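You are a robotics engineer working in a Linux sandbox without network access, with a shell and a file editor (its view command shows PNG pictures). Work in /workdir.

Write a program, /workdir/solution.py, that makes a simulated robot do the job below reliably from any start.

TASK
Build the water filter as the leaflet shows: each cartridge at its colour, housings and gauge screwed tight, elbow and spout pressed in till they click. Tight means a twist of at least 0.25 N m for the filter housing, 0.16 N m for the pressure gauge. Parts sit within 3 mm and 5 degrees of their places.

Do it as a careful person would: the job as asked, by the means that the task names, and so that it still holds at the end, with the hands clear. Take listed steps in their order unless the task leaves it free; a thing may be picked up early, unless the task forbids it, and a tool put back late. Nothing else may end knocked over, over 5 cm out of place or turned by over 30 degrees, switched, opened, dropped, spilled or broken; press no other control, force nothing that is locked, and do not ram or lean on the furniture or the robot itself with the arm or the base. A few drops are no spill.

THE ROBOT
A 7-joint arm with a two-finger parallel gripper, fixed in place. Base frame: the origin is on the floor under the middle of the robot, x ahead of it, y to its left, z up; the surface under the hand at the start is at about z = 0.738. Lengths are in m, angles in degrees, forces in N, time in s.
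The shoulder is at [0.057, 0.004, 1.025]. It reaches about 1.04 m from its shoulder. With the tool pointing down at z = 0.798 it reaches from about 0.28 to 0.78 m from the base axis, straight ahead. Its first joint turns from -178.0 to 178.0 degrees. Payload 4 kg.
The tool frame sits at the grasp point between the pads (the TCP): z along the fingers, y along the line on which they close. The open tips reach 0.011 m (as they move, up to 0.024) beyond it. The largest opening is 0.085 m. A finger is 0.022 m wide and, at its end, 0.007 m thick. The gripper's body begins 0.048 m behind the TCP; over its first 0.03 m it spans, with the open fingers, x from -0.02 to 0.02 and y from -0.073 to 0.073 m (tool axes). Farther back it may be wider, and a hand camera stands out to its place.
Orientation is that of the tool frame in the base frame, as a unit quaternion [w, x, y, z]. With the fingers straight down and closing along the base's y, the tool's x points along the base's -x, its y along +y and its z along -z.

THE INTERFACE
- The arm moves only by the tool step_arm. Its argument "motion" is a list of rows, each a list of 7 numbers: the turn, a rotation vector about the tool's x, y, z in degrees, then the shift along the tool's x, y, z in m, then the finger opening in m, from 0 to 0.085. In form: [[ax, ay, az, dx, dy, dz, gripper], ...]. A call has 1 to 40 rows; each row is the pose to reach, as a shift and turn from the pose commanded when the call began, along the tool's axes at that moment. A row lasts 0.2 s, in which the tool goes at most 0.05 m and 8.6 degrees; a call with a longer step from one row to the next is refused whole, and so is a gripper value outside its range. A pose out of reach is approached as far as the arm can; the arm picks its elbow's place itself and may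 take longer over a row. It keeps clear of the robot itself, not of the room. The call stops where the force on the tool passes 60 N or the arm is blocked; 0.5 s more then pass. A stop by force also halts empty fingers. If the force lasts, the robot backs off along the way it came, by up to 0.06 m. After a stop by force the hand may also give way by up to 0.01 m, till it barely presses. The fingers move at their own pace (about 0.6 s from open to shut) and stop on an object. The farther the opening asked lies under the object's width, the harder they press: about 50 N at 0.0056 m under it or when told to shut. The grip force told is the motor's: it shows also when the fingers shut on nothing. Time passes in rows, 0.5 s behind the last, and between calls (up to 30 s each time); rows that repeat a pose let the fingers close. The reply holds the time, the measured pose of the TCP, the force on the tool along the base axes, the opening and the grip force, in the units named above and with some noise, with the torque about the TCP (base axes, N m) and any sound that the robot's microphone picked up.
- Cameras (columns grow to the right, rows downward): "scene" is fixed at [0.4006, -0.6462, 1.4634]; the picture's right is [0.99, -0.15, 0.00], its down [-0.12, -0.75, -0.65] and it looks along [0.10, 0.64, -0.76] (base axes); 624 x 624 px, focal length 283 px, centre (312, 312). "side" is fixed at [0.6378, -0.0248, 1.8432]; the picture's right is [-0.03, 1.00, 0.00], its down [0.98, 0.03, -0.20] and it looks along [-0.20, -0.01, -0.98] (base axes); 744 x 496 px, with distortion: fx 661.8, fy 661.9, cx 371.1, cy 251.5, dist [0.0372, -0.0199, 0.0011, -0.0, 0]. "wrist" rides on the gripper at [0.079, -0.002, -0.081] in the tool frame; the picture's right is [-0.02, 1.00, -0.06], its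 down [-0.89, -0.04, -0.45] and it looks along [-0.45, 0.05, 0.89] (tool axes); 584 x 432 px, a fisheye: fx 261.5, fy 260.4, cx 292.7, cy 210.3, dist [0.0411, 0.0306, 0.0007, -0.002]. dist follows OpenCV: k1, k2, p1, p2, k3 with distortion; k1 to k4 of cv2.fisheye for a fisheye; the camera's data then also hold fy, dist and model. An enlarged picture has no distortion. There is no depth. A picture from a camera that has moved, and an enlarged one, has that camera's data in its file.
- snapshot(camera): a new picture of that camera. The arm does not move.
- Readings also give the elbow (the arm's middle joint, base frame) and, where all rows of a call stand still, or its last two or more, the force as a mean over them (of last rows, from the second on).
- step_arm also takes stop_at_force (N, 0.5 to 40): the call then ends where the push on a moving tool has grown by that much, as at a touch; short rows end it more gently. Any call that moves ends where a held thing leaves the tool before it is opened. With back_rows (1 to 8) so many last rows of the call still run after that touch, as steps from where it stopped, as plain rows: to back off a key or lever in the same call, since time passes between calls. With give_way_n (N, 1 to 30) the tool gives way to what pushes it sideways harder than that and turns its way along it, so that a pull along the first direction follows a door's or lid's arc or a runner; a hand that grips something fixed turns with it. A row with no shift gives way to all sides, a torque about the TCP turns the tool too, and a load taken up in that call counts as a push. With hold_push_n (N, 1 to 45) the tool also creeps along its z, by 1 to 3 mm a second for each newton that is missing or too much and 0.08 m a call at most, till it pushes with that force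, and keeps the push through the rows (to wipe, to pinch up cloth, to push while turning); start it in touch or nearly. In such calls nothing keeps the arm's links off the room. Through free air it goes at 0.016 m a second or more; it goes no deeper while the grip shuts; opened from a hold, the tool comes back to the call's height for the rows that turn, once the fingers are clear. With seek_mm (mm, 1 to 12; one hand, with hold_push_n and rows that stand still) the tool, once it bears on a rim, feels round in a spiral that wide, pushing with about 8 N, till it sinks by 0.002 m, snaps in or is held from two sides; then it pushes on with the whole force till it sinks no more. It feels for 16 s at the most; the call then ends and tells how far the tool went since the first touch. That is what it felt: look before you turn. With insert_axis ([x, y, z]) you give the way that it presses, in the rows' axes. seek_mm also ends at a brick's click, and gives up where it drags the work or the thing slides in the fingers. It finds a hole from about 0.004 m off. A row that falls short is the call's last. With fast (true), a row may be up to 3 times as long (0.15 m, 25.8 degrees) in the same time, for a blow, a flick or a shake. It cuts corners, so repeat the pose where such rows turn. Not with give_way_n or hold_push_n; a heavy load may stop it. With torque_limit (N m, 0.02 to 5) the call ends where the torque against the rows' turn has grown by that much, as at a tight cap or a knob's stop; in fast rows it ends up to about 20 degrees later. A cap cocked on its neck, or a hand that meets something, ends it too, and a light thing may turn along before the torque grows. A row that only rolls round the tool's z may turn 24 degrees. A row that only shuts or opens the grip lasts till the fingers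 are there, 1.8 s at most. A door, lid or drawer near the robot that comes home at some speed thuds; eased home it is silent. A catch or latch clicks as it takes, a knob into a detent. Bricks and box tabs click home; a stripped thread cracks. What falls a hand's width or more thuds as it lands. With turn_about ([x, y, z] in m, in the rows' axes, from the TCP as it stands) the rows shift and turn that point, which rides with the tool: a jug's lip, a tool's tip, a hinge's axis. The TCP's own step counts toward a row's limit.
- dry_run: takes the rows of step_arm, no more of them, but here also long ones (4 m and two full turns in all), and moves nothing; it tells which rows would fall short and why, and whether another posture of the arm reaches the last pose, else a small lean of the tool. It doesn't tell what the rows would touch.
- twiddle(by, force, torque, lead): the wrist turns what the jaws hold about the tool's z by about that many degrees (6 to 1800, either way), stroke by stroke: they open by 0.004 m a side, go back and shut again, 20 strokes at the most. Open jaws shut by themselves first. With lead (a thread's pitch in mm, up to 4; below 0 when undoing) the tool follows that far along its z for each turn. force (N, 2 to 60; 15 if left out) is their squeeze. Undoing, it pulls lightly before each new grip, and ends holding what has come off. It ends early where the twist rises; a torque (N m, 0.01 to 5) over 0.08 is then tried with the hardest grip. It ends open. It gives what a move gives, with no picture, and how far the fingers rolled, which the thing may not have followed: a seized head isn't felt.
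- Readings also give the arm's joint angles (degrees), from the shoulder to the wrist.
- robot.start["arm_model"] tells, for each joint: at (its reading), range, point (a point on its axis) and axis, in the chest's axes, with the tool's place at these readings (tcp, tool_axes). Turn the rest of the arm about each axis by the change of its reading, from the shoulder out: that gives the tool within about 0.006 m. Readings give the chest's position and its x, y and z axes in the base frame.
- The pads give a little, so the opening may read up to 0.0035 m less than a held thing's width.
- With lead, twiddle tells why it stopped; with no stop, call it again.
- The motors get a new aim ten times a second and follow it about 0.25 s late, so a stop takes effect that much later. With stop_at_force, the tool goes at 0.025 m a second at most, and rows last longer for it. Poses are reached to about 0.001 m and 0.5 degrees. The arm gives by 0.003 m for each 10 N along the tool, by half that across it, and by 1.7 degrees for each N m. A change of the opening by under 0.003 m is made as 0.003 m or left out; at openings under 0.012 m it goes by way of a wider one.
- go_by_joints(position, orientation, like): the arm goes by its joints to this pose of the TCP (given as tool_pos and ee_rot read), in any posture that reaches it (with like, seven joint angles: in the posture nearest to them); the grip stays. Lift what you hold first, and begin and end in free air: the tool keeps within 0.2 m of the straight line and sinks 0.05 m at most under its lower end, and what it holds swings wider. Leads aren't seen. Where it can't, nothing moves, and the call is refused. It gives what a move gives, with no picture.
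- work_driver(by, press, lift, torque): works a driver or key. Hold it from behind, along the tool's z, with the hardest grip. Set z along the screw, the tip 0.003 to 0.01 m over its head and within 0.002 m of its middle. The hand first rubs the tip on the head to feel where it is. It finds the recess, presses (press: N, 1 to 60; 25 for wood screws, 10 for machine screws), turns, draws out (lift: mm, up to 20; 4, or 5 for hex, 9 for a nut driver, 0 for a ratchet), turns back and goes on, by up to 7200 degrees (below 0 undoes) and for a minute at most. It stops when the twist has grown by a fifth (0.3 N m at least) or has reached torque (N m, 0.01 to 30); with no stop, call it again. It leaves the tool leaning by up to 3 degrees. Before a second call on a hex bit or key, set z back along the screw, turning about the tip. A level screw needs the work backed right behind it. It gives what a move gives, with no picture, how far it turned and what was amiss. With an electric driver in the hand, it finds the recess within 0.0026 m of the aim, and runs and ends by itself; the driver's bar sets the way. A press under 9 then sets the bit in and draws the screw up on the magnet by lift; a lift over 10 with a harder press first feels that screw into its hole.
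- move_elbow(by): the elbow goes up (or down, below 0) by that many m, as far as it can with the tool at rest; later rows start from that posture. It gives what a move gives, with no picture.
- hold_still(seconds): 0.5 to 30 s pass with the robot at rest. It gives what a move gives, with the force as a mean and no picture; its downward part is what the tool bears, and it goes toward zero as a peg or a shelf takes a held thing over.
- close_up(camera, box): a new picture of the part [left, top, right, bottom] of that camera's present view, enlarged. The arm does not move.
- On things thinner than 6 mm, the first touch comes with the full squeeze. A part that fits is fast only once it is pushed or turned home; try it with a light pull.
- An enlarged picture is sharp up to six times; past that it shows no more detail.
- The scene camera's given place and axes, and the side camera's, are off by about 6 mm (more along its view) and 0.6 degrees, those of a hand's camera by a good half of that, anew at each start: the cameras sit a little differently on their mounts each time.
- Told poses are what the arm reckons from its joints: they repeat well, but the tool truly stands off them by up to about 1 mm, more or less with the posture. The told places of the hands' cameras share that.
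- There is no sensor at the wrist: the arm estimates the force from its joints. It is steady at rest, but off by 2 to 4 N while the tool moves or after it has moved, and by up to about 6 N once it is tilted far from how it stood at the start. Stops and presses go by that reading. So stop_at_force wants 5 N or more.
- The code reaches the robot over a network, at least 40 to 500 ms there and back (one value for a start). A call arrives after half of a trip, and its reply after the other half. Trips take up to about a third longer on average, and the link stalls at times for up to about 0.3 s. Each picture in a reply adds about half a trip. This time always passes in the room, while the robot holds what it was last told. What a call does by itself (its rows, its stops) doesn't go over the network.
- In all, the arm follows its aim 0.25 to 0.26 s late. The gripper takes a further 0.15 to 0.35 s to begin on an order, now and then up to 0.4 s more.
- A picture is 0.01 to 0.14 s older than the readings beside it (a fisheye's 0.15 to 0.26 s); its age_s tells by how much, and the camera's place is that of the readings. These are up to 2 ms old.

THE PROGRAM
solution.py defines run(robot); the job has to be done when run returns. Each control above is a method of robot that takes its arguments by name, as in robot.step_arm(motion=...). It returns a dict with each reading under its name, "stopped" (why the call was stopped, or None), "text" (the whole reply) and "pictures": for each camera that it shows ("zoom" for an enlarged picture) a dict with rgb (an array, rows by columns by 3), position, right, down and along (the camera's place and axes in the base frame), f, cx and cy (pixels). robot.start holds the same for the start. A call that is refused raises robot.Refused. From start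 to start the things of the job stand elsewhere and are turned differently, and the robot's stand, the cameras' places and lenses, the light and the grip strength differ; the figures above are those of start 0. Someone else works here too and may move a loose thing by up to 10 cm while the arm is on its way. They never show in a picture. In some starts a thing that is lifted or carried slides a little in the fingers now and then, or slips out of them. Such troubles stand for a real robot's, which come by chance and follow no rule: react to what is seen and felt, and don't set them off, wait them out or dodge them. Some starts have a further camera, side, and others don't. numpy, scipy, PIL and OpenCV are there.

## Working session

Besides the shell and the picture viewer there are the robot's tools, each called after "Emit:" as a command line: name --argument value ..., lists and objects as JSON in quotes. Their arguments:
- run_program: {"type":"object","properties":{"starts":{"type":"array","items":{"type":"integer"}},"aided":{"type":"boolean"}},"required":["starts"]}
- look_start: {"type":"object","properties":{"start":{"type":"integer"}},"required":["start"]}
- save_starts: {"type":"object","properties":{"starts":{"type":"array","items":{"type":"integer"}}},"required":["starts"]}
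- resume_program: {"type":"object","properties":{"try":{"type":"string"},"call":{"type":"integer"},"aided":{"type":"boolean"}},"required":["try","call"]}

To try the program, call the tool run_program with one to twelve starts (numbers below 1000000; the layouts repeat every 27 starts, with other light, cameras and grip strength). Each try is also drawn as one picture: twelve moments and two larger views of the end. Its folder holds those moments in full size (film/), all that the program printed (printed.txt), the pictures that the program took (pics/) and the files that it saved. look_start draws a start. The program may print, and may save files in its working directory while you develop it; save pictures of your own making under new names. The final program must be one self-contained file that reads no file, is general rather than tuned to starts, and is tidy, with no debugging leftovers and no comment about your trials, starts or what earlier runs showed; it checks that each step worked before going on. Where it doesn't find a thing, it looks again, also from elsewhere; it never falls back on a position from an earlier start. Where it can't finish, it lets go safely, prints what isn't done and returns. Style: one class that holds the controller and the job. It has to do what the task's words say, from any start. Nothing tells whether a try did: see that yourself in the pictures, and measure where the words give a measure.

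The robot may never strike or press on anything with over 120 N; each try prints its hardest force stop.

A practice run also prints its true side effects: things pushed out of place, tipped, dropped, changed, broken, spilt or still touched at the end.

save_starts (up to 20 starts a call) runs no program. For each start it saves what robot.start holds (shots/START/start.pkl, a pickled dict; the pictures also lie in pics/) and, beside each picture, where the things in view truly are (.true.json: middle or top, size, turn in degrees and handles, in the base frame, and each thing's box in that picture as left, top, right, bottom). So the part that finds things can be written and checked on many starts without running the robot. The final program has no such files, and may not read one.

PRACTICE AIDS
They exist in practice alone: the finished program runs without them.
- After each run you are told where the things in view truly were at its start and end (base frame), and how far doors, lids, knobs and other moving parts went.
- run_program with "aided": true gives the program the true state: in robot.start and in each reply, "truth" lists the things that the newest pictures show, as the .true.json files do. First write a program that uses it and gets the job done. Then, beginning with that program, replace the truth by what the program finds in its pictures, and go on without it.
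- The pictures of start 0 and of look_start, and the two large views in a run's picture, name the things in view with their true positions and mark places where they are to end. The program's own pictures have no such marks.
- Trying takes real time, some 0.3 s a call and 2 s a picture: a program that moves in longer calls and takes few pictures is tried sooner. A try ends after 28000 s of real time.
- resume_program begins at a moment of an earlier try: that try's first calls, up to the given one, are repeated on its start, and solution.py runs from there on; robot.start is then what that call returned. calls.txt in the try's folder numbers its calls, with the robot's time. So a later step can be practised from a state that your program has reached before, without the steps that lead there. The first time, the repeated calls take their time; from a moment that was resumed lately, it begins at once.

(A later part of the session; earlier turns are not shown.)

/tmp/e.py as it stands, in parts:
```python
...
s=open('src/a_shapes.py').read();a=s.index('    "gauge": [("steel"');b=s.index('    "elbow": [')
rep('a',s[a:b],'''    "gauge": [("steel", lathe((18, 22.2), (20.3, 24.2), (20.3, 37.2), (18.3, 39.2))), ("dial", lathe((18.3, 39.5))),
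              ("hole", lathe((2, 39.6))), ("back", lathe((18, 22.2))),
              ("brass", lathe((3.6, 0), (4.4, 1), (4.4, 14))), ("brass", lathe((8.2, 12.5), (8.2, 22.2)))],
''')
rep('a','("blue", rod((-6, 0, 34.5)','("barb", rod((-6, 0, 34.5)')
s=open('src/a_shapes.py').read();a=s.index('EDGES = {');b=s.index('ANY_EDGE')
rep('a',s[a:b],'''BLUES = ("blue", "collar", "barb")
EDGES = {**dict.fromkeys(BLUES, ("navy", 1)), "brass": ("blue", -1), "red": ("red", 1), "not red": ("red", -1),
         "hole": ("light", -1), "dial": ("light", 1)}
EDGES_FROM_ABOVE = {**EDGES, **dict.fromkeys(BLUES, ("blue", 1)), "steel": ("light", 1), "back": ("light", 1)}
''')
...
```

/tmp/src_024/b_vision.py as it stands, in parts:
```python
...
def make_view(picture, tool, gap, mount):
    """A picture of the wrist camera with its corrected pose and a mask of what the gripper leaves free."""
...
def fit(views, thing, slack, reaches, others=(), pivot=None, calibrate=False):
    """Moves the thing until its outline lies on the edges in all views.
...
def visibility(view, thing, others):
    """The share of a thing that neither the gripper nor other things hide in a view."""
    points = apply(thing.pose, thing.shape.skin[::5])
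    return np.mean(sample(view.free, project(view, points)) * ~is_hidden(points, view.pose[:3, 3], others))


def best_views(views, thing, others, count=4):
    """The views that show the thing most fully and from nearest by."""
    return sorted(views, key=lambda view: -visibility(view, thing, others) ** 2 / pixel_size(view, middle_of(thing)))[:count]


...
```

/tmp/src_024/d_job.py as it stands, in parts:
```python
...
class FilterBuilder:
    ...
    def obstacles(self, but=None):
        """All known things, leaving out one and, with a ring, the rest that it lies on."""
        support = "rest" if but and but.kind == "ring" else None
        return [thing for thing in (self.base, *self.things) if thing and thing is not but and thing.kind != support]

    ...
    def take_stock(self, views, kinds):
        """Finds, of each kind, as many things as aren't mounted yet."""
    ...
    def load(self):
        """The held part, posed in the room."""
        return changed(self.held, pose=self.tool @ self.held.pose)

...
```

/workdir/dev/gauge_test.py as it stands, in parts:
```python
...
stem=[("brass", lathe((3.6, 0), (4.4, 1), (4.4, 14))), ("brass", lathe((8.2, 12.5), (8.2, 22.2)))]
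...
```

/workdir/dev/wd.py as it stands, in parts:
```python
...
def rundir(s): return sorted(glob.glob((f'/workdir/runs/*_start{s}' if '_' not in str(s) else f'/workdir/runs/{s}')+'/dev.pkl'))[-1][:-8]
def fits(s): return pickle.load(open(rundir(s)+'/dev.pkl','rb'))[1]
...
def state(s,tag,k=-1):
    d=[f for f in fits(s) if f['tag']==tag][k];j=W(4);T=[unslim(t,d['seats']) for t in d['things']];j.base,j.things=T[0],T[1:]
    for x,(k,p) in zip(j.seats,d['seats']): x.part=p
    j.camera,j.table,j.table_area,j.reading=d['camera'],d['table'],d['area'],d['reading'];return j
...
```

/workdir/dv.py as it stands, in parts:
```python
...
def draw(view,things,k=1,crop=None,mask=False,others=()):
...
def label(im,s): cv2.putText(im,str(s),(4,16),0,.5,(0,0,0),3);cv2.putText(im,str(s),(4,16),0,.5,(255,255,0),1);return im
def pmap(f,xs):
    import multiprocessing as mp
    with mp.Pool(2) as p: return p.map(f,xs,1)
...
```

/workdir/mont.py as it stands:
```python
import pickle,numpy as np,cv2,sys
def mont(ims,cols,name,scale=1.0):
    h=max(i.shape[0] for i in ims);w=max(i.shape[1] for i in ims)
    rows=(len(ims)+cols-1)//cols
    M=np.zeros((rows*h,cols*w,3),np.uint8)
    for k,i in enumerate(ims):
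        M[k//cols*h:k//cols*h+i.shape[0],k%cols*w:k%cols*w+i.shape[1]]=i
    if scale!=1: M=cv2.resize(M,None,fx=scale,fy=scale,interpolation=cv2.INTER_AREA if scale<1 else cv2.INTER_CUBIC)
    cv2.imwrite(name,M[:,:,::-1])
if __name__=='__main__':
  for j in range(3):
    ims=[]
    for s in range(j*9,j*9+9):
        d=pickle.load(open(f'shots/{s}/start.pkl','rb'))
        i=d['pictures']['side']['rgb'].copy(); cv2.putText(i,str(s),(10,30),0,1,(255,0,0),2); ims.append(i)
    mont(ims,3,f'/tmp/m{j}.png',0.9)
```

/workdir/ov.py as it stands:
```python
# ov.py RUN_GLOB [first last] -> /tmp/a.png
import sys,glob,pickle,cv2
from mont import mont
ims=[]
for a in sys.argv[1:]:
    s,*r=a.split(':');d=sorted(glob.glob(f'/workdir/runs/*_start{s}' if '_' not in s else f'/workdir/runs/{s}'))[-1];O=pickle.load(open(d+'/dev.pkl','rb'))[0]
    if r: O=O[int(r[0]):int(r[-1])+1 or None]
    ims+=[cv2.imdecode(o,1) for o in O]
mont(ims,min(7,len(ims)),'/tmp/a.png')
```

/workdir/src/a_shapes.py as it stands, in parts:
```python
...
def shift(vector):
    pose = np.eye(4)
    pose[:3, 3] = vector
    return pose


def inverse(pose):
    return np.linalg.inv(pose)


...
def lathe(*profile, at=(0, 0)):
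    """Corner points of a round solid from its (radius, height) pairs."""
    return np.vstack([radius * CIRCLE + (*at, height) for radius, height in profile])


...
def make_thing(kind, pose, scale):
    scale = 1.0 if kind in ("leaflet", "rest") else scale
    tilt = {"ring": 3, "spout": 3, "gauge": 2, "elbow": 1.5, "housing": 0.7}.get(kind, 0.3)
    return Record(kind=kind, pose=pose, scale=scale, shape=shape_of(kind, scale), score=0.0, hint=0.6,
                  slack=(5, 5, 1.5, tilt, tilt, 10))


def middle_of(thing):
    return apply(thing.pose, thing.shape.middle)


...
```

View /tmp/a.png

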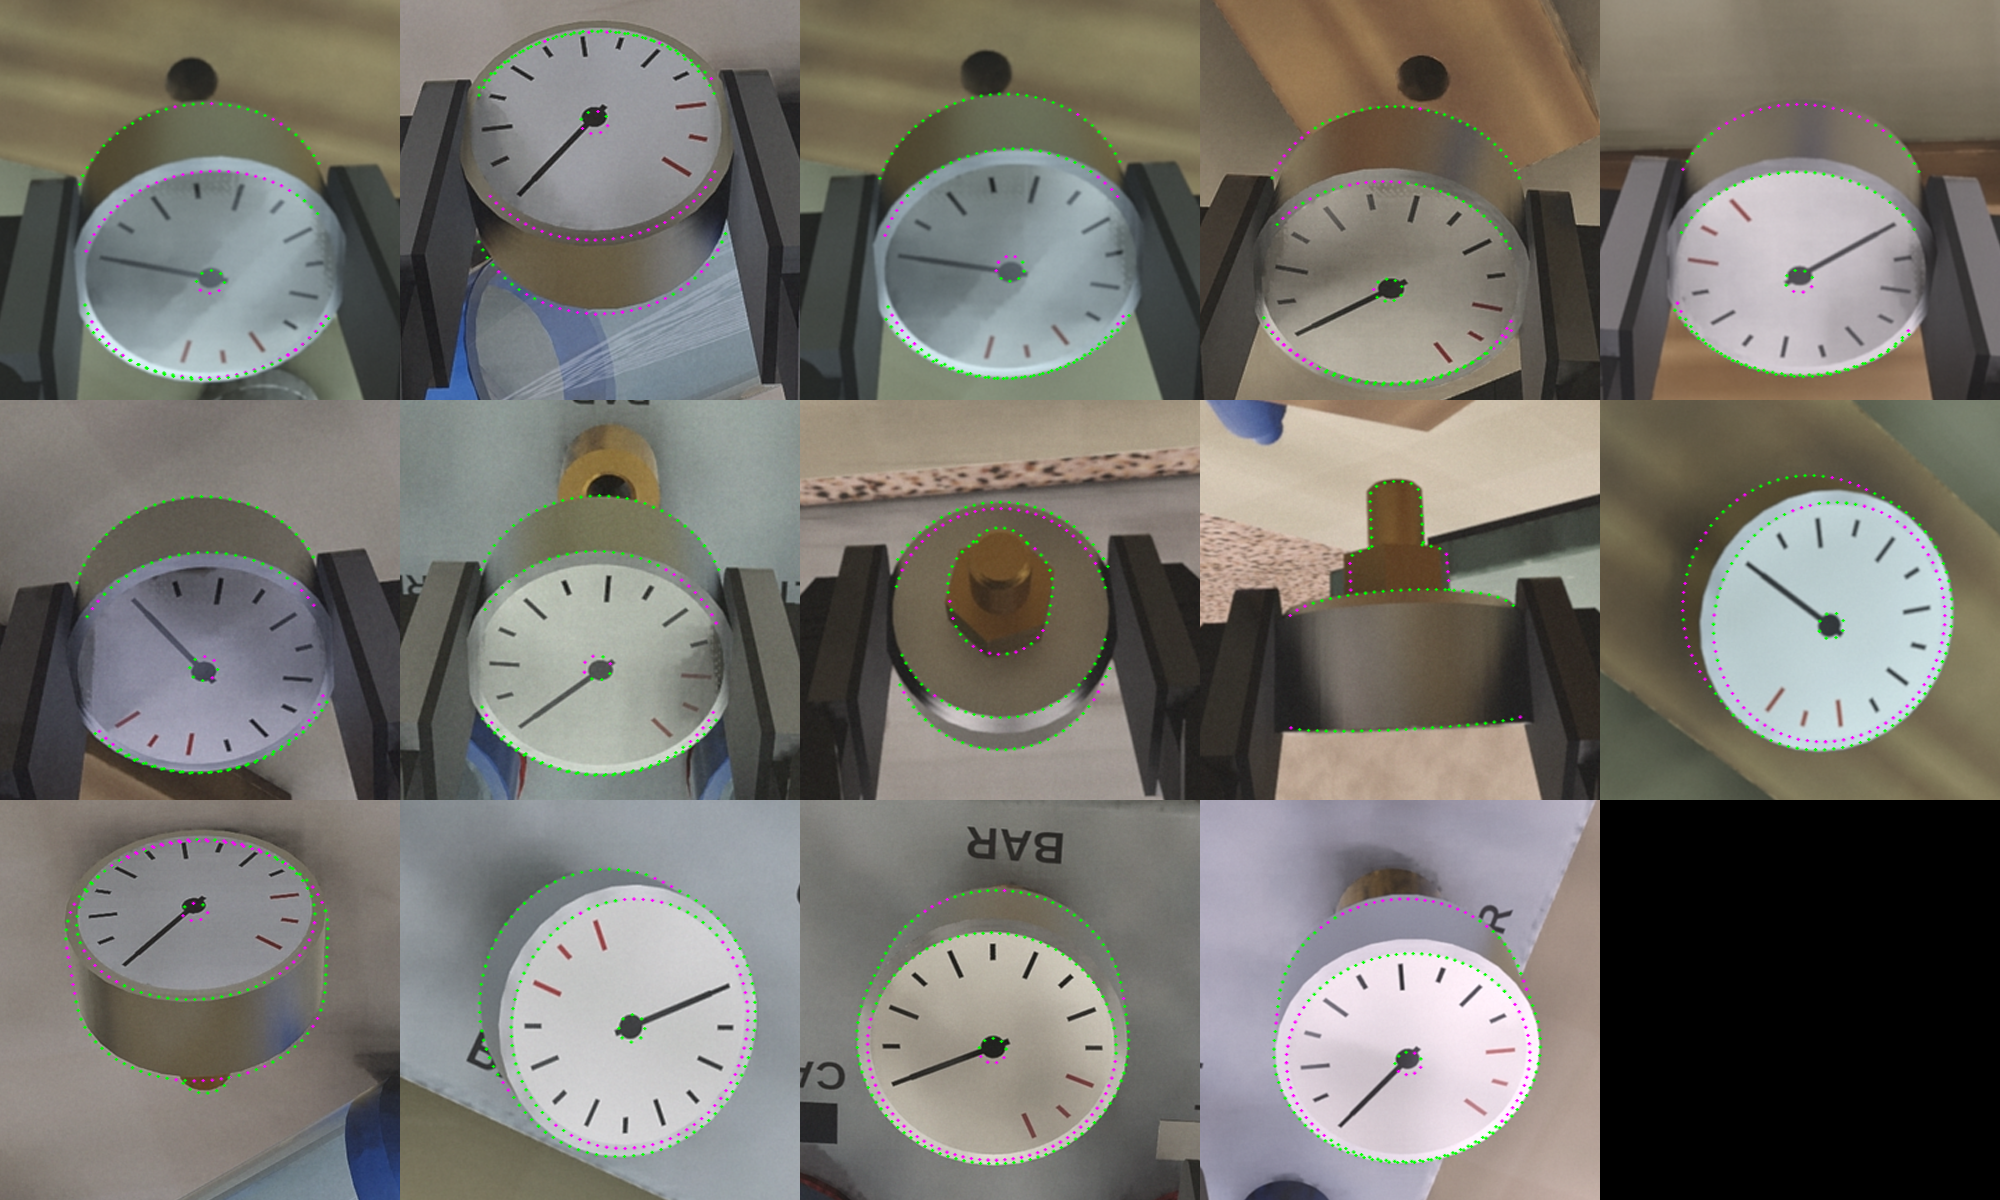

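```bash
cd /workdir && cat > /tmp/t5.py <<'E'
exec(open('/workdir/dev/gauge_test.py').read())
def m(merge,top=38.7,r=20.1,hexr=8.2,back=True):
    body=[("steel",lathe((18,22.2),(r,24.2),(r,top)))] if merge else [("steel",lathe((r,24.2),(r,top))),("bevel",lathe((18,22.2),(r,24.2)))]
    return body+[("rim", lathe((r, top))),("dial", lathe((18.3, top+.2))),("hole", lathe((1.8, top+.3)))]+[("back", lathe((18, 22.2)))]*back+[stem[0],("brass", lathe((hexr, 12.5), (hexr, 22.2)))]
M=[m(1),m(0),m(1,38.3),m(1,hexr=8.7),m(1,r=19.9),m(0,hexr=8.7,back=False)]
for o in pmap(run,M): print(o,'\n')
E
./py /tmp/t5.py
```

```text
104
refit mean [ 0.69  0.24  0.03  0.29 -0.54  1.28  0.8 ] sd [0.96 0.43 0.93 0.93] min 0.45 max [3.7  3.07] 
load mean [ 0.63  0.84  0.06 -0.04  0.03  1.79  2.06] sd [1.02 0.71 1.27 1.16] min 0.34 max [ 4.87 12.24] 
exam mean [ 0.72  0.34 -0.02  0.14 -0.11  0.87  0.75] sd [0.46 0.62 0.47 0.59] min 0.58 max [1.9  3.48] 

refit mean [ 0.67  0.31  0.03  0.27 -0.53  1.29  0.81] sd [0.96 0.42 0.94 0.95] min 0.48 max [3.66 3.08] 
load mean [0.62 0.81 0.08 0.1  0.23 2.38 2.07] sd [1.61 0.72 1.89 1.73] min 0.32 max [ 7.83 11.3 ] 
exam mean [ 0.7   0.34 -0.01  0.09 -0.18  0.88  0.81] sd [0.46 0.63 0.51 0.61] min 0.53 max [2.01 3.62] 

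refit mean [ 0.68  0.1   0.04  0.38 -0.66  1.33  0.81] sd [1.03 0.43 0.98 0.95] min 0.44 max [4.01 3.1 ] 
load mean [ 0.62  0.93  0.05 -0.24  0.16  1.85  2.22] sd [1.04 0.71 1.3  1.18] min 0.33 max [ 4.75 11.7 ] 
exam mean [ 0.71  0.34 -0.01  0.3   0.03  0.91  0.81] sd [0.46 0.62 0.48 0.65] min 0.54 max [2.06 3.63] 

refit mean [ 0.68  0.24  0.04  0.29 -0.53  1.27  0.8 ] sd [0.96 0.42 0.93 0.93] min 0.46 max [3.7  3.07] 
load mean [0.63 0.77 0.07 0.01 0.07 1.78 2.2 ] sd [1.03 0.71 1.3  1.15] min 0.34 max [4.87 9.5 ] 
exam mean [ 0.72  0.33 -0.02  0.13 -0.1   0.87  0.74] sd [0.46 0.62 0.47 0.58] min 0.58 max [1.86 3.38] 

refit mean [ 0.65  0.28  0.03  0.15 -0.45  1.31  0.81] sd [1.   0.44 0.98 1.02] min 0.46 max [3.83 3.09] 
load mean [ 0.63  1.11  0.06 -0.42  0.3   2.06  1.78] sd [1.04 0.7  1.4  1.33] min 0.33 max [4.82 8.58] 
exam mean [ 0.69  0.29 -0.03  0.4   0.13  0.94  0.53] sd [0.48 0.63 0.47 0.67] min 0.55 max [1.95 3.57] 

refit mean [ 0.67  0.29  0.04  0.28 -0.51  1.27  0.81] sd [0.94 0.42 0.93 0.94] min 0.49 max [3.66 3.08] 
load mean [0.62 0.52 0.08 0.43 0.62 2.74 1.85] sd [1.92 0.71 2.51 2.33] min 0.32 max [ 8.58 10.18] 
exam mean [ 0.7   0.34  0.01  0.04 -0.11  0.85  0.83] sd [0.47 0.63 0.41 0.53] min 0.56 max [1.69 3.28] 
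```

```bash
cd /workdir && ./lg 44 | awk '$1+0>270 && $1+0<712' | cut -c1-200 | sed 's/hous:.*ring:/ring:/'; ./py ov.py 44:20:33 49:14:20
```

```text
 274.5   #6 refit ring sc 0.81 moved [ 0.7 -0.0 -0.3] [ 0.0  0.1 -0.1] err [ 0.8 -0.6 -1.6] tilt 1.3/0
 286.2   #7 load ring sc 0.79 moved [ 0.4 -0.5  0.1] [ 0.5  0.9 -0.7] err [ 0.8 -0.0 -0.5] tilt 0.2/1
 294.9   #8 refit base sc 0.85 moved [ 0.1 -0.8 -0.1] [ 0.0  0.0 -0.1] err [ 0.5 -1.0 -1.0] tilt 0.0/0 yaw 6.1/6.0
 296.9   #9 load ring sc 0.79 moved [ 0.4  0.4 -0.3] [0.6 1.0 0.5] err [ 0.5 -0.6  0.2] tilt 1.1/1
 315.1   #10 exam ring sc 0.81 moved [-1.1  0.6 10.3] [ 3.8 27.2 91.8] err [ 1.2 -0.6 -0.9] tilt 24.6/23
 338.9   #12 exam ring sc 0.77 moved [-1.0  2.3 10.7] [-23.5 -11.0   0.6] err [ 1.0 -0.6 -1.5] tilt 26.0/25
 363.4   #14 exam ring sc 0.75 moved [0.4 0.9 0.5] [ 1.0 -0.6  1.7] err [ 0.4 -1.1 -0.7] tilt 1.1/0
 363.4 CONFIRM ring (0, 35) {'aside': 1.0, 'above': 0.5, 'lean': 1.2, 'turn': 0.0} True
 363.4 == next ring
 363.4  plan ring 1 4.5 ((0, 0), 0) 0.7s
 363.4  plan ring 1 4.7 ((0, 0), 0) 0.6s
 374.5   #16 exam ring sc 0.90 moved [ 0.0 -0.2  0.6] [ 0.9 -0.4  0.3] err [ 0.5 -0.6  0.2] tilt 1.3/0
 374.5  plan ring 4 4.4 ((0, 0), 0) 0.6s
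 381.9   #18 refit ring sc 0.90 moved [-0.0  0.5 -0.2] [0.0 0.0 0.1] err [ 0.4 -0.1  0.0] tilt 1.3/0
 394.0   #19 load ring sc 0.84 moved [ 1.1 -0.0 -0.2] [ 0.1 -0.2  0.9] err [ 0.9 -0.3 -0.7] tilt 1.5/0
 401.2   #20 refit base sc 0.82 moved [-0.1  0.2 -0.0] [ 0.0  0.0 -0.0] err [ 0.5 -0.8 -1.1] tilt 0.0/0 yaw 6.0/6.0
 403.3   #21 load ring sc 0.87 moved [ 0.2  0.4 -0.1] [-0.9 -0.5 -0.8] err [ 1.0 -0.7 -0.5] tilt 1.2/4
 421.0   #22 exam ring sc 0.83 moved [-0.4 -0.3  0.7] [ 1.7  0.4 62.7] err [ 1.3 -0.9 -0.5] tilt 1.5/0
 421.0 CONFIRM ring (-100, 35) {'aside': 0.2, 'above': 0.7, 'lean': 1.6, 'turn': -0.0} True
 421.0 == next ring
 431.6  ODD ring [120 120] 0s
 431.6   #24 NOTFOUND ring sc 0.03 moved [0.0 0.0 0.0] [-0.0  0.0  0.0] err [-54.4  71.8 -33.4] tilt 1.9/0
 431.6 SETBACK RuntimeError: the ring isn't where it was seen < f mount_next mount_next examine examine
 513.2  ODD ring [368 552] 4s
 513.2 stock 31s rest:0.60/0.00@[280 579 740]t0 leaf:0.77/0.74@[678 477 866]t1 bloc:0.65/0.68@[596  27 743]t0 hous:0.63/0.75@[393  79 757]t90 hous:0.58/0.78@[521 128 757]t90 hous:0.61/0.74@[615 189 75
 513.2 == next ring
 549.4  ODD ring [124 120] 1s
 549.4   #26 exam ring sc 0.52 moved [-31.5  -2.9  -2.3] [ 98.8  -8.1 -47.6] err [ 590.1 -831.9    6.3] tilt 57.0/0
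 549.4  plan ring 4 inf  0.0s
 549.4 SETBACK RuntimeError: the ring can't be gripped where it lies < f mount_next mount_next
 620.5  ODD ring [368 552] 3s
 620.5 stock 29s rest:0.60/0.00@[280 579 740]t0 leaf:0.77/0.76@[678 477 866]t1 bloc:0.65/0.68@[596  27 742]t0 hous:0.63/0.77@[393  79 756]t90 hous:0.61/0.74@[615 189 756]t90 hous:0.58/0.75@[521 128 75
 620.5 == next ring
 662.4   #27 exam ring sc 0.89 moved [-0.4 -0.1  1.0] [-0.0 -0.6 -0.0] err [ 0.4 -1.1 -0.7] tilt 0.9/0
 662.4  plan ring 4 2.4 ((0, 180), 0) 0.6s
 669.7   #29 refit ring sc 0.88 moved [-0.0  0.4 -0.2] [0.1 0.0 0.0] err [ 0.4 -0.7 -0.9] tilt 0.9/0
 681.2   #30 load ring sc 0.79 moved [0.1 0.7 0.3] [ 0.5 -0.0  0.3] err [ 0.2 -0.4  0.2] tilt 1.1/1
 688.5   #31 refit base sc 0.86 moved [ 0.3 -0.5  0.0] [ 0.0 -0.0 -0.0] err [ 1.1 -0.7 -1.2] tilt 0.1/0 yaw 6.0/6.0
 690.8   #32 load ring sc 0.83 moved [ 0.2  0.1 -0.2] [-0.7  0.3  0.4] err [ 0.3 -0.3  0.4] tilt 0.9/3
 710.7   #33 exam ring sc 0.80 moved [ 0.4 -0.8  0.9] [ 2.4 -0.7  1.0] err [ 0.9 -0.8 -0.3] tilt 2.3/0
 710.7 CONFIRM ring (100, 35) {'aside': 0.2, 'above': 0.9, 'lean': 2.4, 'turn': -0.0} True
 710.7 == next cartridge
 710.7  colour [ 0.6 -9.0] [array([ 1.7, -6.7], dtype=float32), array([1.0, 4.5], dtype=float32), array([-11.2,  -0.8], dtype=float32)]
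 710.7  plan cartridge 1 0.1 ((0, 180), 0) 1.7s
 710.7  colour [-9.3 -4.3] [array([ 1.7, -6.7], dtype=float32), array([1.0, 4.5], dtype=float32), array([-11.2,  -0.8], dtype=float32)]
 710.7  plan cartridge 1 0.9 ((1, 180), 15) 1.0s
 710.7  colour [0.0 1.9] [array([ 1.7, -6.7], dtype=float32), array([1.0, 4.5], dtype=float32), array([-11.2,  -0.8], dtype=float32)]
 710.7  plan cartridge 1 0.2 ((0, 180), 0) 1.5s
```

View /tmp/a.png

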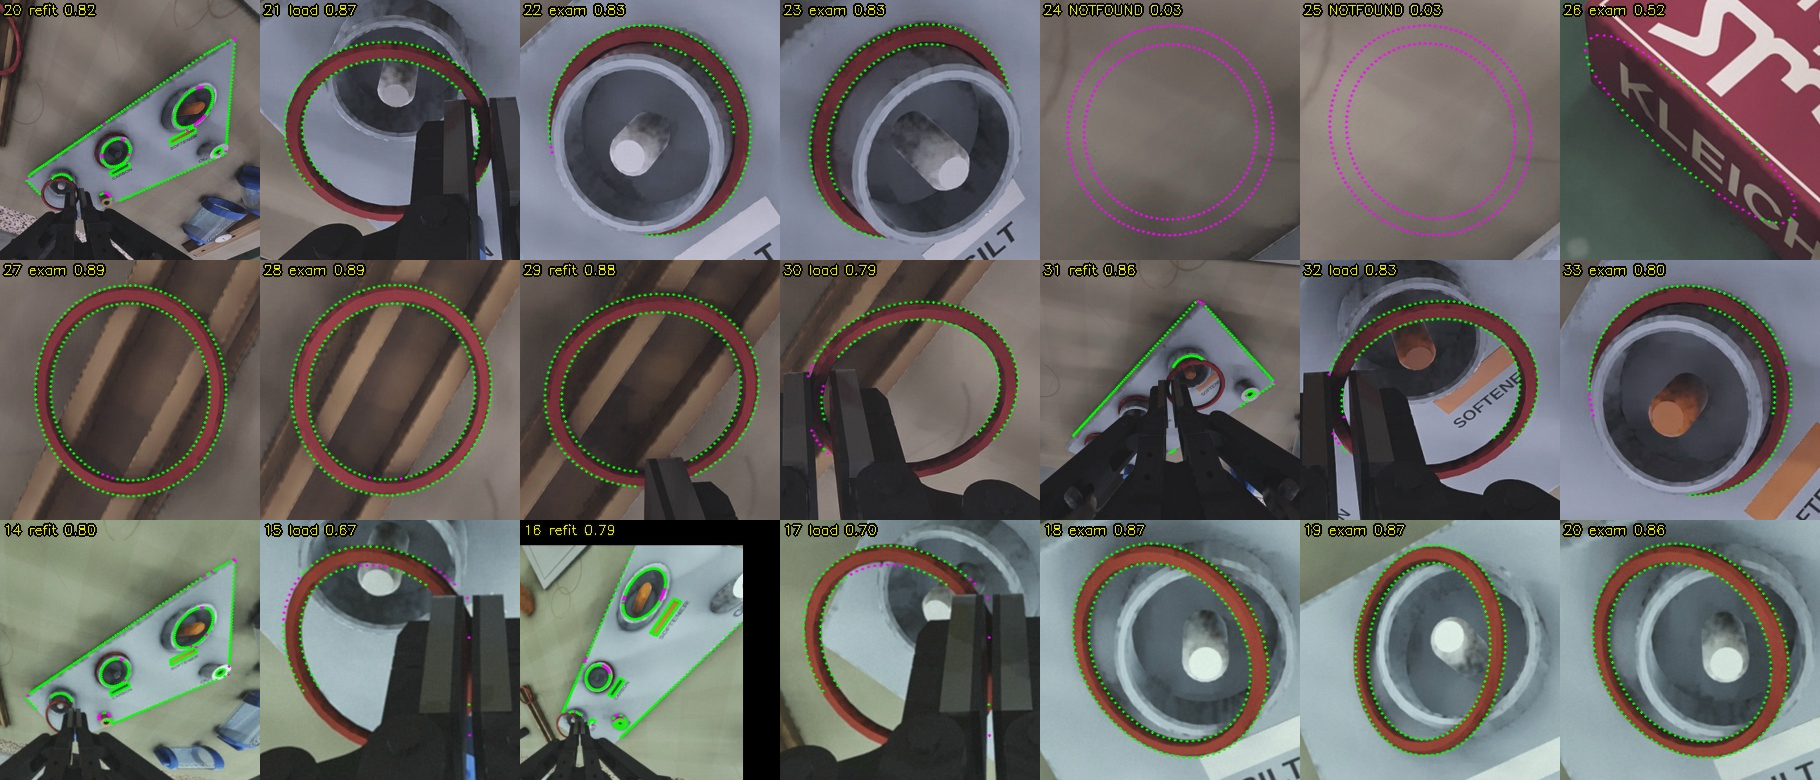

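```bash
cd /workdir && ./lg 47 1570 1660 | grep -v go_b | cut -c1-160; cat >> dev/wd.py <<'E'
def survey(s,k):
    import json
    f=[f for f in fits(s) if f['tag']=='prestock'][k];j=state(s,'prestock',k);P=sorted(glob.glob(rundir(s)+'/pics/*.png'),key=lambda p:int(p.split('/')[-1].split('_')[0]));P=[p for p in P if '/000_' not in p];views=[]
    for n,pose,tool,gap in f['views']:
        d=json.load(open(P[n-1][:-4]+'.json'));d['rgb']=cv2.imread(P[n-1])[...,::-1].copy();v=make_view(d,tool,gap,np.eye(4));v=make_view(d,tool,gap,inverse(v.pose)@pose);v.raw=d;v.tool=tool;v.gap=gap;views.append(v)
    return j,views,{x['name']:x for x in f['truth']}
E
cat > /tmp/t6.py <<'E'
exec(open('/workdir/dev/wd.py').read())
import resource
j,views,T=survey(44,2);print([(n,x['centre']) for n,x in T.items() if 'ring' in n or 'rest' in n],resource.getrusage(0).ru_maxrss/1e3)
j.take_stock(views,("leaflet", "block", "housing", "cartridge", "ring", "elbow", "spout", "gauge"));print([(t.kind,round(t.score,2),middle_of(t).round(3)) for t in j.things if t.kind in('ring','cartridge')],resource.getrusage(0).ru_maxrss/1e3)
c=[x['centre'] for n,x in T.items() if 'ring' in n and x['centre'][2]<.76]
if c: t=make_thing('ring',shift(c[0]),j.base.scale);mont([label(draw(v,[t],crop=250),round(float(visibility(v,t,j.obstacles())),2)) for v in best_views(views,t,j.obstacles(),6)],6,'/tmp/a.png')
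E
./py /tmp/t6.py
```

```text
1570.9 .step [-0.1 0.1 -0.2 0.1 0.8 0.6 0.0] p [530.4 286.4 844.2] F [ 2.2 -1.1 1.1] Tz 0.15 g 18.1 
1574.0 .step [ -0.0 -0.0 0.0 -32.9 -0.0 9.0 0.0] {'saf': 8} p [530.2 286.9 812.5] F [-0.7 -3.4 4.3] Tz 0.41 g 18.1 
1574.9 .step [-0.0 -0.0 0.0 2.5 0.0 -0.7 0.0] p [530.3 286.9 812.6] F [ 0.6 -2.7 0.8] Tz 0.38 g 18.1 
1576.2 .step [ 0.0 0.0 0.0 0.0 0.0 0.0 28.1] p [530.3 286.9 812.5] F [ 1.2 -2.3 0.2] Tz 0.32 g 28.3 
1577.9 .step [ -0.0 -0.0 0.0 0.0 0.0 -45.0 28.1] p [487.3 294.7 824.6] F [3.1 0.8 1.0] Tz -0.26 g 28.3 
1592.0 #113 exam elbow sc 0.90 moved [-4.3 1.8 0.9] [ 0.2 -0.2 -19.6] err [0.0 0.6 1.3] tilt 0.2/0 yaw 67.6/68.0
1592.0 twist elbow [ 176.4 -183.6] 176 cost 5.1 (3, 180) [32 57 0 46 3 90 12] 1.5s
1596.3 .step [ 0.0 0.0 0.0 0.0 0.0 0.0 30.0] p [504.3 287.3 974.0] F [ 3.1 -0.2 -0.4] Tz -0.13 g 28.3 
1599.7 #115 refit elbow sc 0.82 moved [ 0.7 1.0 -0.2] [-0.0 0.1 -0.4] err [0.8 1.6 1.1] tilt 0.2/0 yaw 67.2/68.0
1601.5 .step [ 0.1 -0.1 0.4 1.3 -0.0 4.8 24.8] p [561.8 298.6 868.5] F [ 3.9 0.7 -0.6] Tz 0.11 g 24.3 
1604.8 .step [ 0.0 0.0 0.0 0.0 -0.0 40.0 24.8] {'saf': 8} p [554.5 291.1 829.3] F [ 2.1 0.0 -1.1] Tz 0.0 g 24.3 
1606.1 .step [0.0 0.0 0.0 0.0 0.0 0.0 0.0] p [554.5 290.8 830.2] F [ 2.5 0.5 -0.5] Tz -0.08 g 18.4 
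1607.6 .step [ -7.9 -0.0 -28.7 -2.8 -3.3 0.8 0.0] p [549.8 293.3 830.4] F [2.2 3.4 2.0] Tz -0.16 g 18.4 
1609.1 .step [ -7.7 -0.1 -28.2 -2.7 -3.6 1.1 0.0] p [544.4 293.3 830.4] F [0.4 6.6 1.3] Tz -0.16 g 18.4 
1610.8 .step [ -7.2 -0.2 -28.4 -2.9 -3.3 1.1 0.0] p [540.4 290.8 830.4] F [-0.4 5.5 0.5] Tz -0.09 g 18.4 
1612.3 .step [ -7.6 -0.3 -27.9 -2.9 -3.8 1.1 0.0] p [537.9 286.4 830.1] F [-2.1 5.3 1.5] Tz 0.11 g 18.4 
1613.8 .step [ -7.5 -0.1 -28.4 -2.9 -3.8 0.8 0.0] p [537.7 281.7 830.0] F [-6.0 3.5 5.1] Tz 0.24 g 18.4 
1615.3 .step [ -7.6 -0.0 -28.4 -1.0 -4.0 0.3 0.0] p [540.7 277.4 830.5] F [-5.7 4.6 4.7] Tz 0.03 g 18.4 
1617.0 .step [ 0.0 0.0 0.0 0.0 0.0 0.0 28.4] p [540.5 277.4 830.5] F [ 2.1 1.1 -0.1] Tz -0.07 g 28.9 
1618.7 .step [ -0.0 0.0 -0.0 0.0 0.0 -45.0 28.4] p [537.1 265.1 872.3] F [ 1.1 0.2 -0.4] Tz -0.24 g 28.9 
1618.7 twist elbow [ 0.0 -360.0] 0 cost 0.5 (2, 0) [29 42 0 75 0 61 56] 1.3s
1621.5 .step [ 0.0 0.0 0.0 0.0 0.0 0.0 31.8] p [537.0 265.4 872.0] F [ 1.1 0.3 -0.3] Tz -0.26 g 31.5 
1630.0 #116 refit elbow sc 0.48 moved [-0.7 1.5 -0.1] [ 0.0 -0.0 0.0] err [2.1 0.7 1.0] tilt 0.0/0 yaw -116.0/-102.0
1631.3 .step [-0.0 -0.0 -0.0 1.4 -0.8 5.1 31.8] p [546.3 280.9 870.1] F [ 1.8 0.1 -1.4] Tz 0.08 g 31.5 
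1634.6 .step [ 0.0 -0.0 -0.0 0.0 0.0 40.0 31.8] {'saf': 8} p [546.3 281.2 830.4] F [1.6 0.3 0.3] Tz -0.08 g 31.5 
1635.9 .step [0.0 0.0 0.0 0.0 0.0 0.0 0.0] p [546.6 281.2 830.3] F [ 3.2 -0.3 0.5] Tz -0.12 g 18.4 
1636.8 .step [ 0.0 0.0 0.0 -1.4 0.8 0.0 0.0] p [546.7 280.8 830.4] F [2.1 2.5 0.6] Tz -0.1 g 18.1 
1638.9 .step [ 0.0 0.0 0.0 -0.0 0.0 2.0 0.0] p [547.0 280.8 830.3] F [1.1 2.8 3.3] Tz -0.11 g 18.1 
1639.8 .step [ 0.0 0.0 0.0 -0.0 -0.1 2.0 0.0] p [547.0 280.8 830.2] F [1.3 1.9 6.5] Tz -0.09 g 18.1 
1640.7 .step [ 0.0 0.0 0.0 -0.1 -0.0 2.0 0.0] p [547.1 280.8 830.1] F [0.3 1.6 9.7] Tz -0.1 g 18.1 
1641.7 .step [ 0.0 0.0 0.0 -0.2 -0.1 2.0 0.0] p [547.0 280.7 830.1] F [ 0.2 2.2 12.4] Tz -0.09 g 18.1 
1642.6 .step [ 0.0 0.0 0.0 -0.1 -0.2 2.0 0.0] p [547.1 280.7 830.0] F [-0.7 1.7 15.7] Tz -0.09 g 18.1 
1643.5 .step [ 0.0 0.0 0.0 -0.1 -0.2 2.0 0.0] p [547.2 280.7 830.0] F [-1.7 1.2 18.8] Tz -0.09 g 18.1 
1644.4 .step [ 0.0 0.0 0.0 -0.2 -0.3 2.0 0.0] p [547.2 280.7 829.9] F [-2.7 0.6 22.0] Tz -0.09 g 18.1 
1645.3 .step [ 0.0 0.0 0.0 -0.3 -0.4 2.0 0.0] p [547.1 280.7 829.9] F [-1.9 1.0 24.7] Tz -0.08 g 18.1 
1646.4 .step [ 0.0 0.0 0.0 -0.2 -0.4 2.0 0.0] p [547.1 280.6 829.9] F [-2.6 0.5 27.2] Tz -0.08 g 18.1 
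1647.3 .step [ 0.0 0.0 0.0 -0.3 -0.4 2.0 0.0] p [547.2 280.6 829.8] F [-3.0 0.2 29.2] Tz -0.06 g 18.1 
1648.2 .step [ 0.0 0.0 0.0 -0.3 -0.5 2.0 0.0] p [547.2 280.6 829.8] F [-3.0 -0.5 32.1] Tz -0.09 g 18.1 
1649.1 .step [ 0.0 0.0 0.0 -0.4 -0.5 2.0 0.0] p [547.3 280.7 829.5] F [-3.7 0.0 35.0] Tz -0.07 g 18.1 
1650.0 .step [ 0.0 0.0 0.0 -0.3 -0.5 2.0 0.0] p [547.3 280.7 829.4] F [-3.4 -0.8 37.8] Tz -0.06 g 18.1 
1651.1 .step [ 0.0 0.0 0.0 -0.4 -0.5 2.0 0.0] p [547.3 280.8 829.0] F [-3.0 -0.8 40.5] Tz -0.09 g 18.1 
1652.0 .step [ 0.0 0.0 0.0 -0.4 -0.5 2.0 0.0] p [547.2 280.9 827.7] F [-3.3 -0.7 41.2] Tz -0.05 g 18.1 
1653.0 .step [ 0.0 0.0 0.0 -0.4 -0.5 1.2 0.0] p [547.1 280.9 827.6] F [-2.9 0.2 41.6] Tz -0.05 g 18.1 
1653.9 .step [ 0.0 0.0 0.0 -0.3 -0.4 1.2 0.0] p [546.9 280.9 826.4] F [-3.0 0.2 42.3] Tz 0.0 g 18.1 HEARD snap 
1655.2 .step [ -1.1 1.2 -0.0 4.2 5.7 -28.4 0.0] p [547.1 280.9 826.4] F [1.7 3.1 0.2] Tz 0.15 g 18.1 
1656.5 .step [ 0.0 0.0 0.0 0.0 0.0 0.0 28.1] p [547.6 279.5 826.2] F [ 2.7 0.6 -0.2] Tz -0.08 g 28.9 
1658.2 .step [ -0.0 0.0 0.0 0.0 0.0 -45.0 28.1] p [546.4 278.7 871.3] F [ 1.4 -1.0 -1.0] Tz -0.01 g 28.9 
[('sealing ring', [0.359, 0.631, 0.752]), ('seal rest', [0.283, 0.578, 0.741])] 217.944
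[('cartridge', 0.88, array([0.114, 0.489, 0.779])), ('cartridge', 0.81, array([0.317, 0.716, 0.779])), ('cartridge', 0.72, array([0.208, 0.665, 0.779])), ('ring', 0.84, array([0.307, 0.48 , 0.734])), ('ring', 0.77, array([0.308, 0.48 , 0.734])), ('ring', 0.5, array([0.36 , 0.63 , 0.749]))] 300.724
```

View /tmp/a.png

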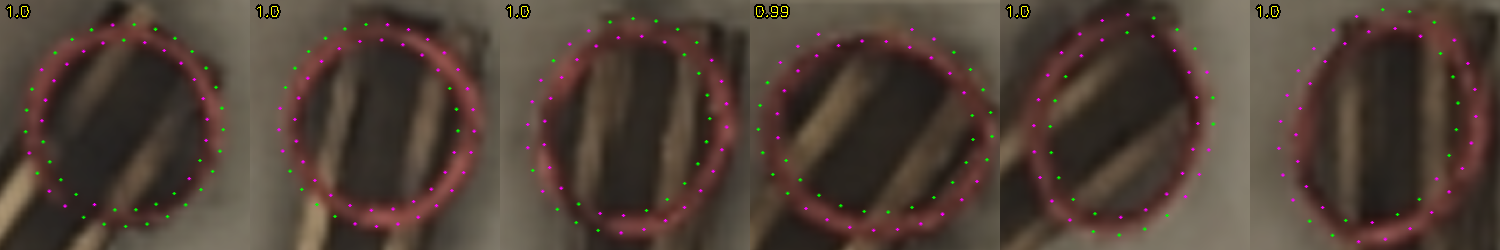

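```bash
cd /workdir && ./lg 44 | grep ' stock ' >/dev/null; grep ' stock ' runs/024_start44/log.txt | grep -o 'ring:[^t]*t[0-9]*' | tr '\n' ' '; cat > /tmp/t6.py <<'E'
exec(open('/workdir/dev/wd.py').read())
j,views,T=survey(44,2);print([(s.kind,s.part is None) for s in j.seats],j.table)
t=make_thing('ring',shift((.307,.48,.732)),j.base.scale);B=best_views(views,t,j.obstacles(),4);t=fit(B,t,t.slack,(7,5,3,2,1.5),j.obstacles());print(t.score)
mont([label(draw(v,[t],crop=250),round(float(visibility(v,t,j.obstacles())),2)) for v in B]+[cv2.resize(draw(v,[t]),(338,250)) for v in B[:2]],6,'/tmp/a.png')
E
./py /tmp/t6.py
```

```text
ring:0.68/0.47@[277 577 749]t0 ring:0.59/0.51@[207 528 750]t0 ring:0.64/0.48@[355 631 749]t1 ring:0.57/0.84@[307 479 733]t0 ring:0.46/0.77@[307 479 733]t2 ring:0.64/0.50@[359 630 749]t1 ring:0.59/0.52@[ 983 -420  775]t71 ring:0.61/0.49@[284 578 750]t0 [('ring', True), ('ring', True), ('ring', True), ('cartridge', True), ('cartridge', True), ('cartridge', True), ('housing', True), ('housing', True), ('housing', True), ('gauge', True), ('elbow', True), ('spout', True)] 0.7319248507516654
0.8455578404015656
```

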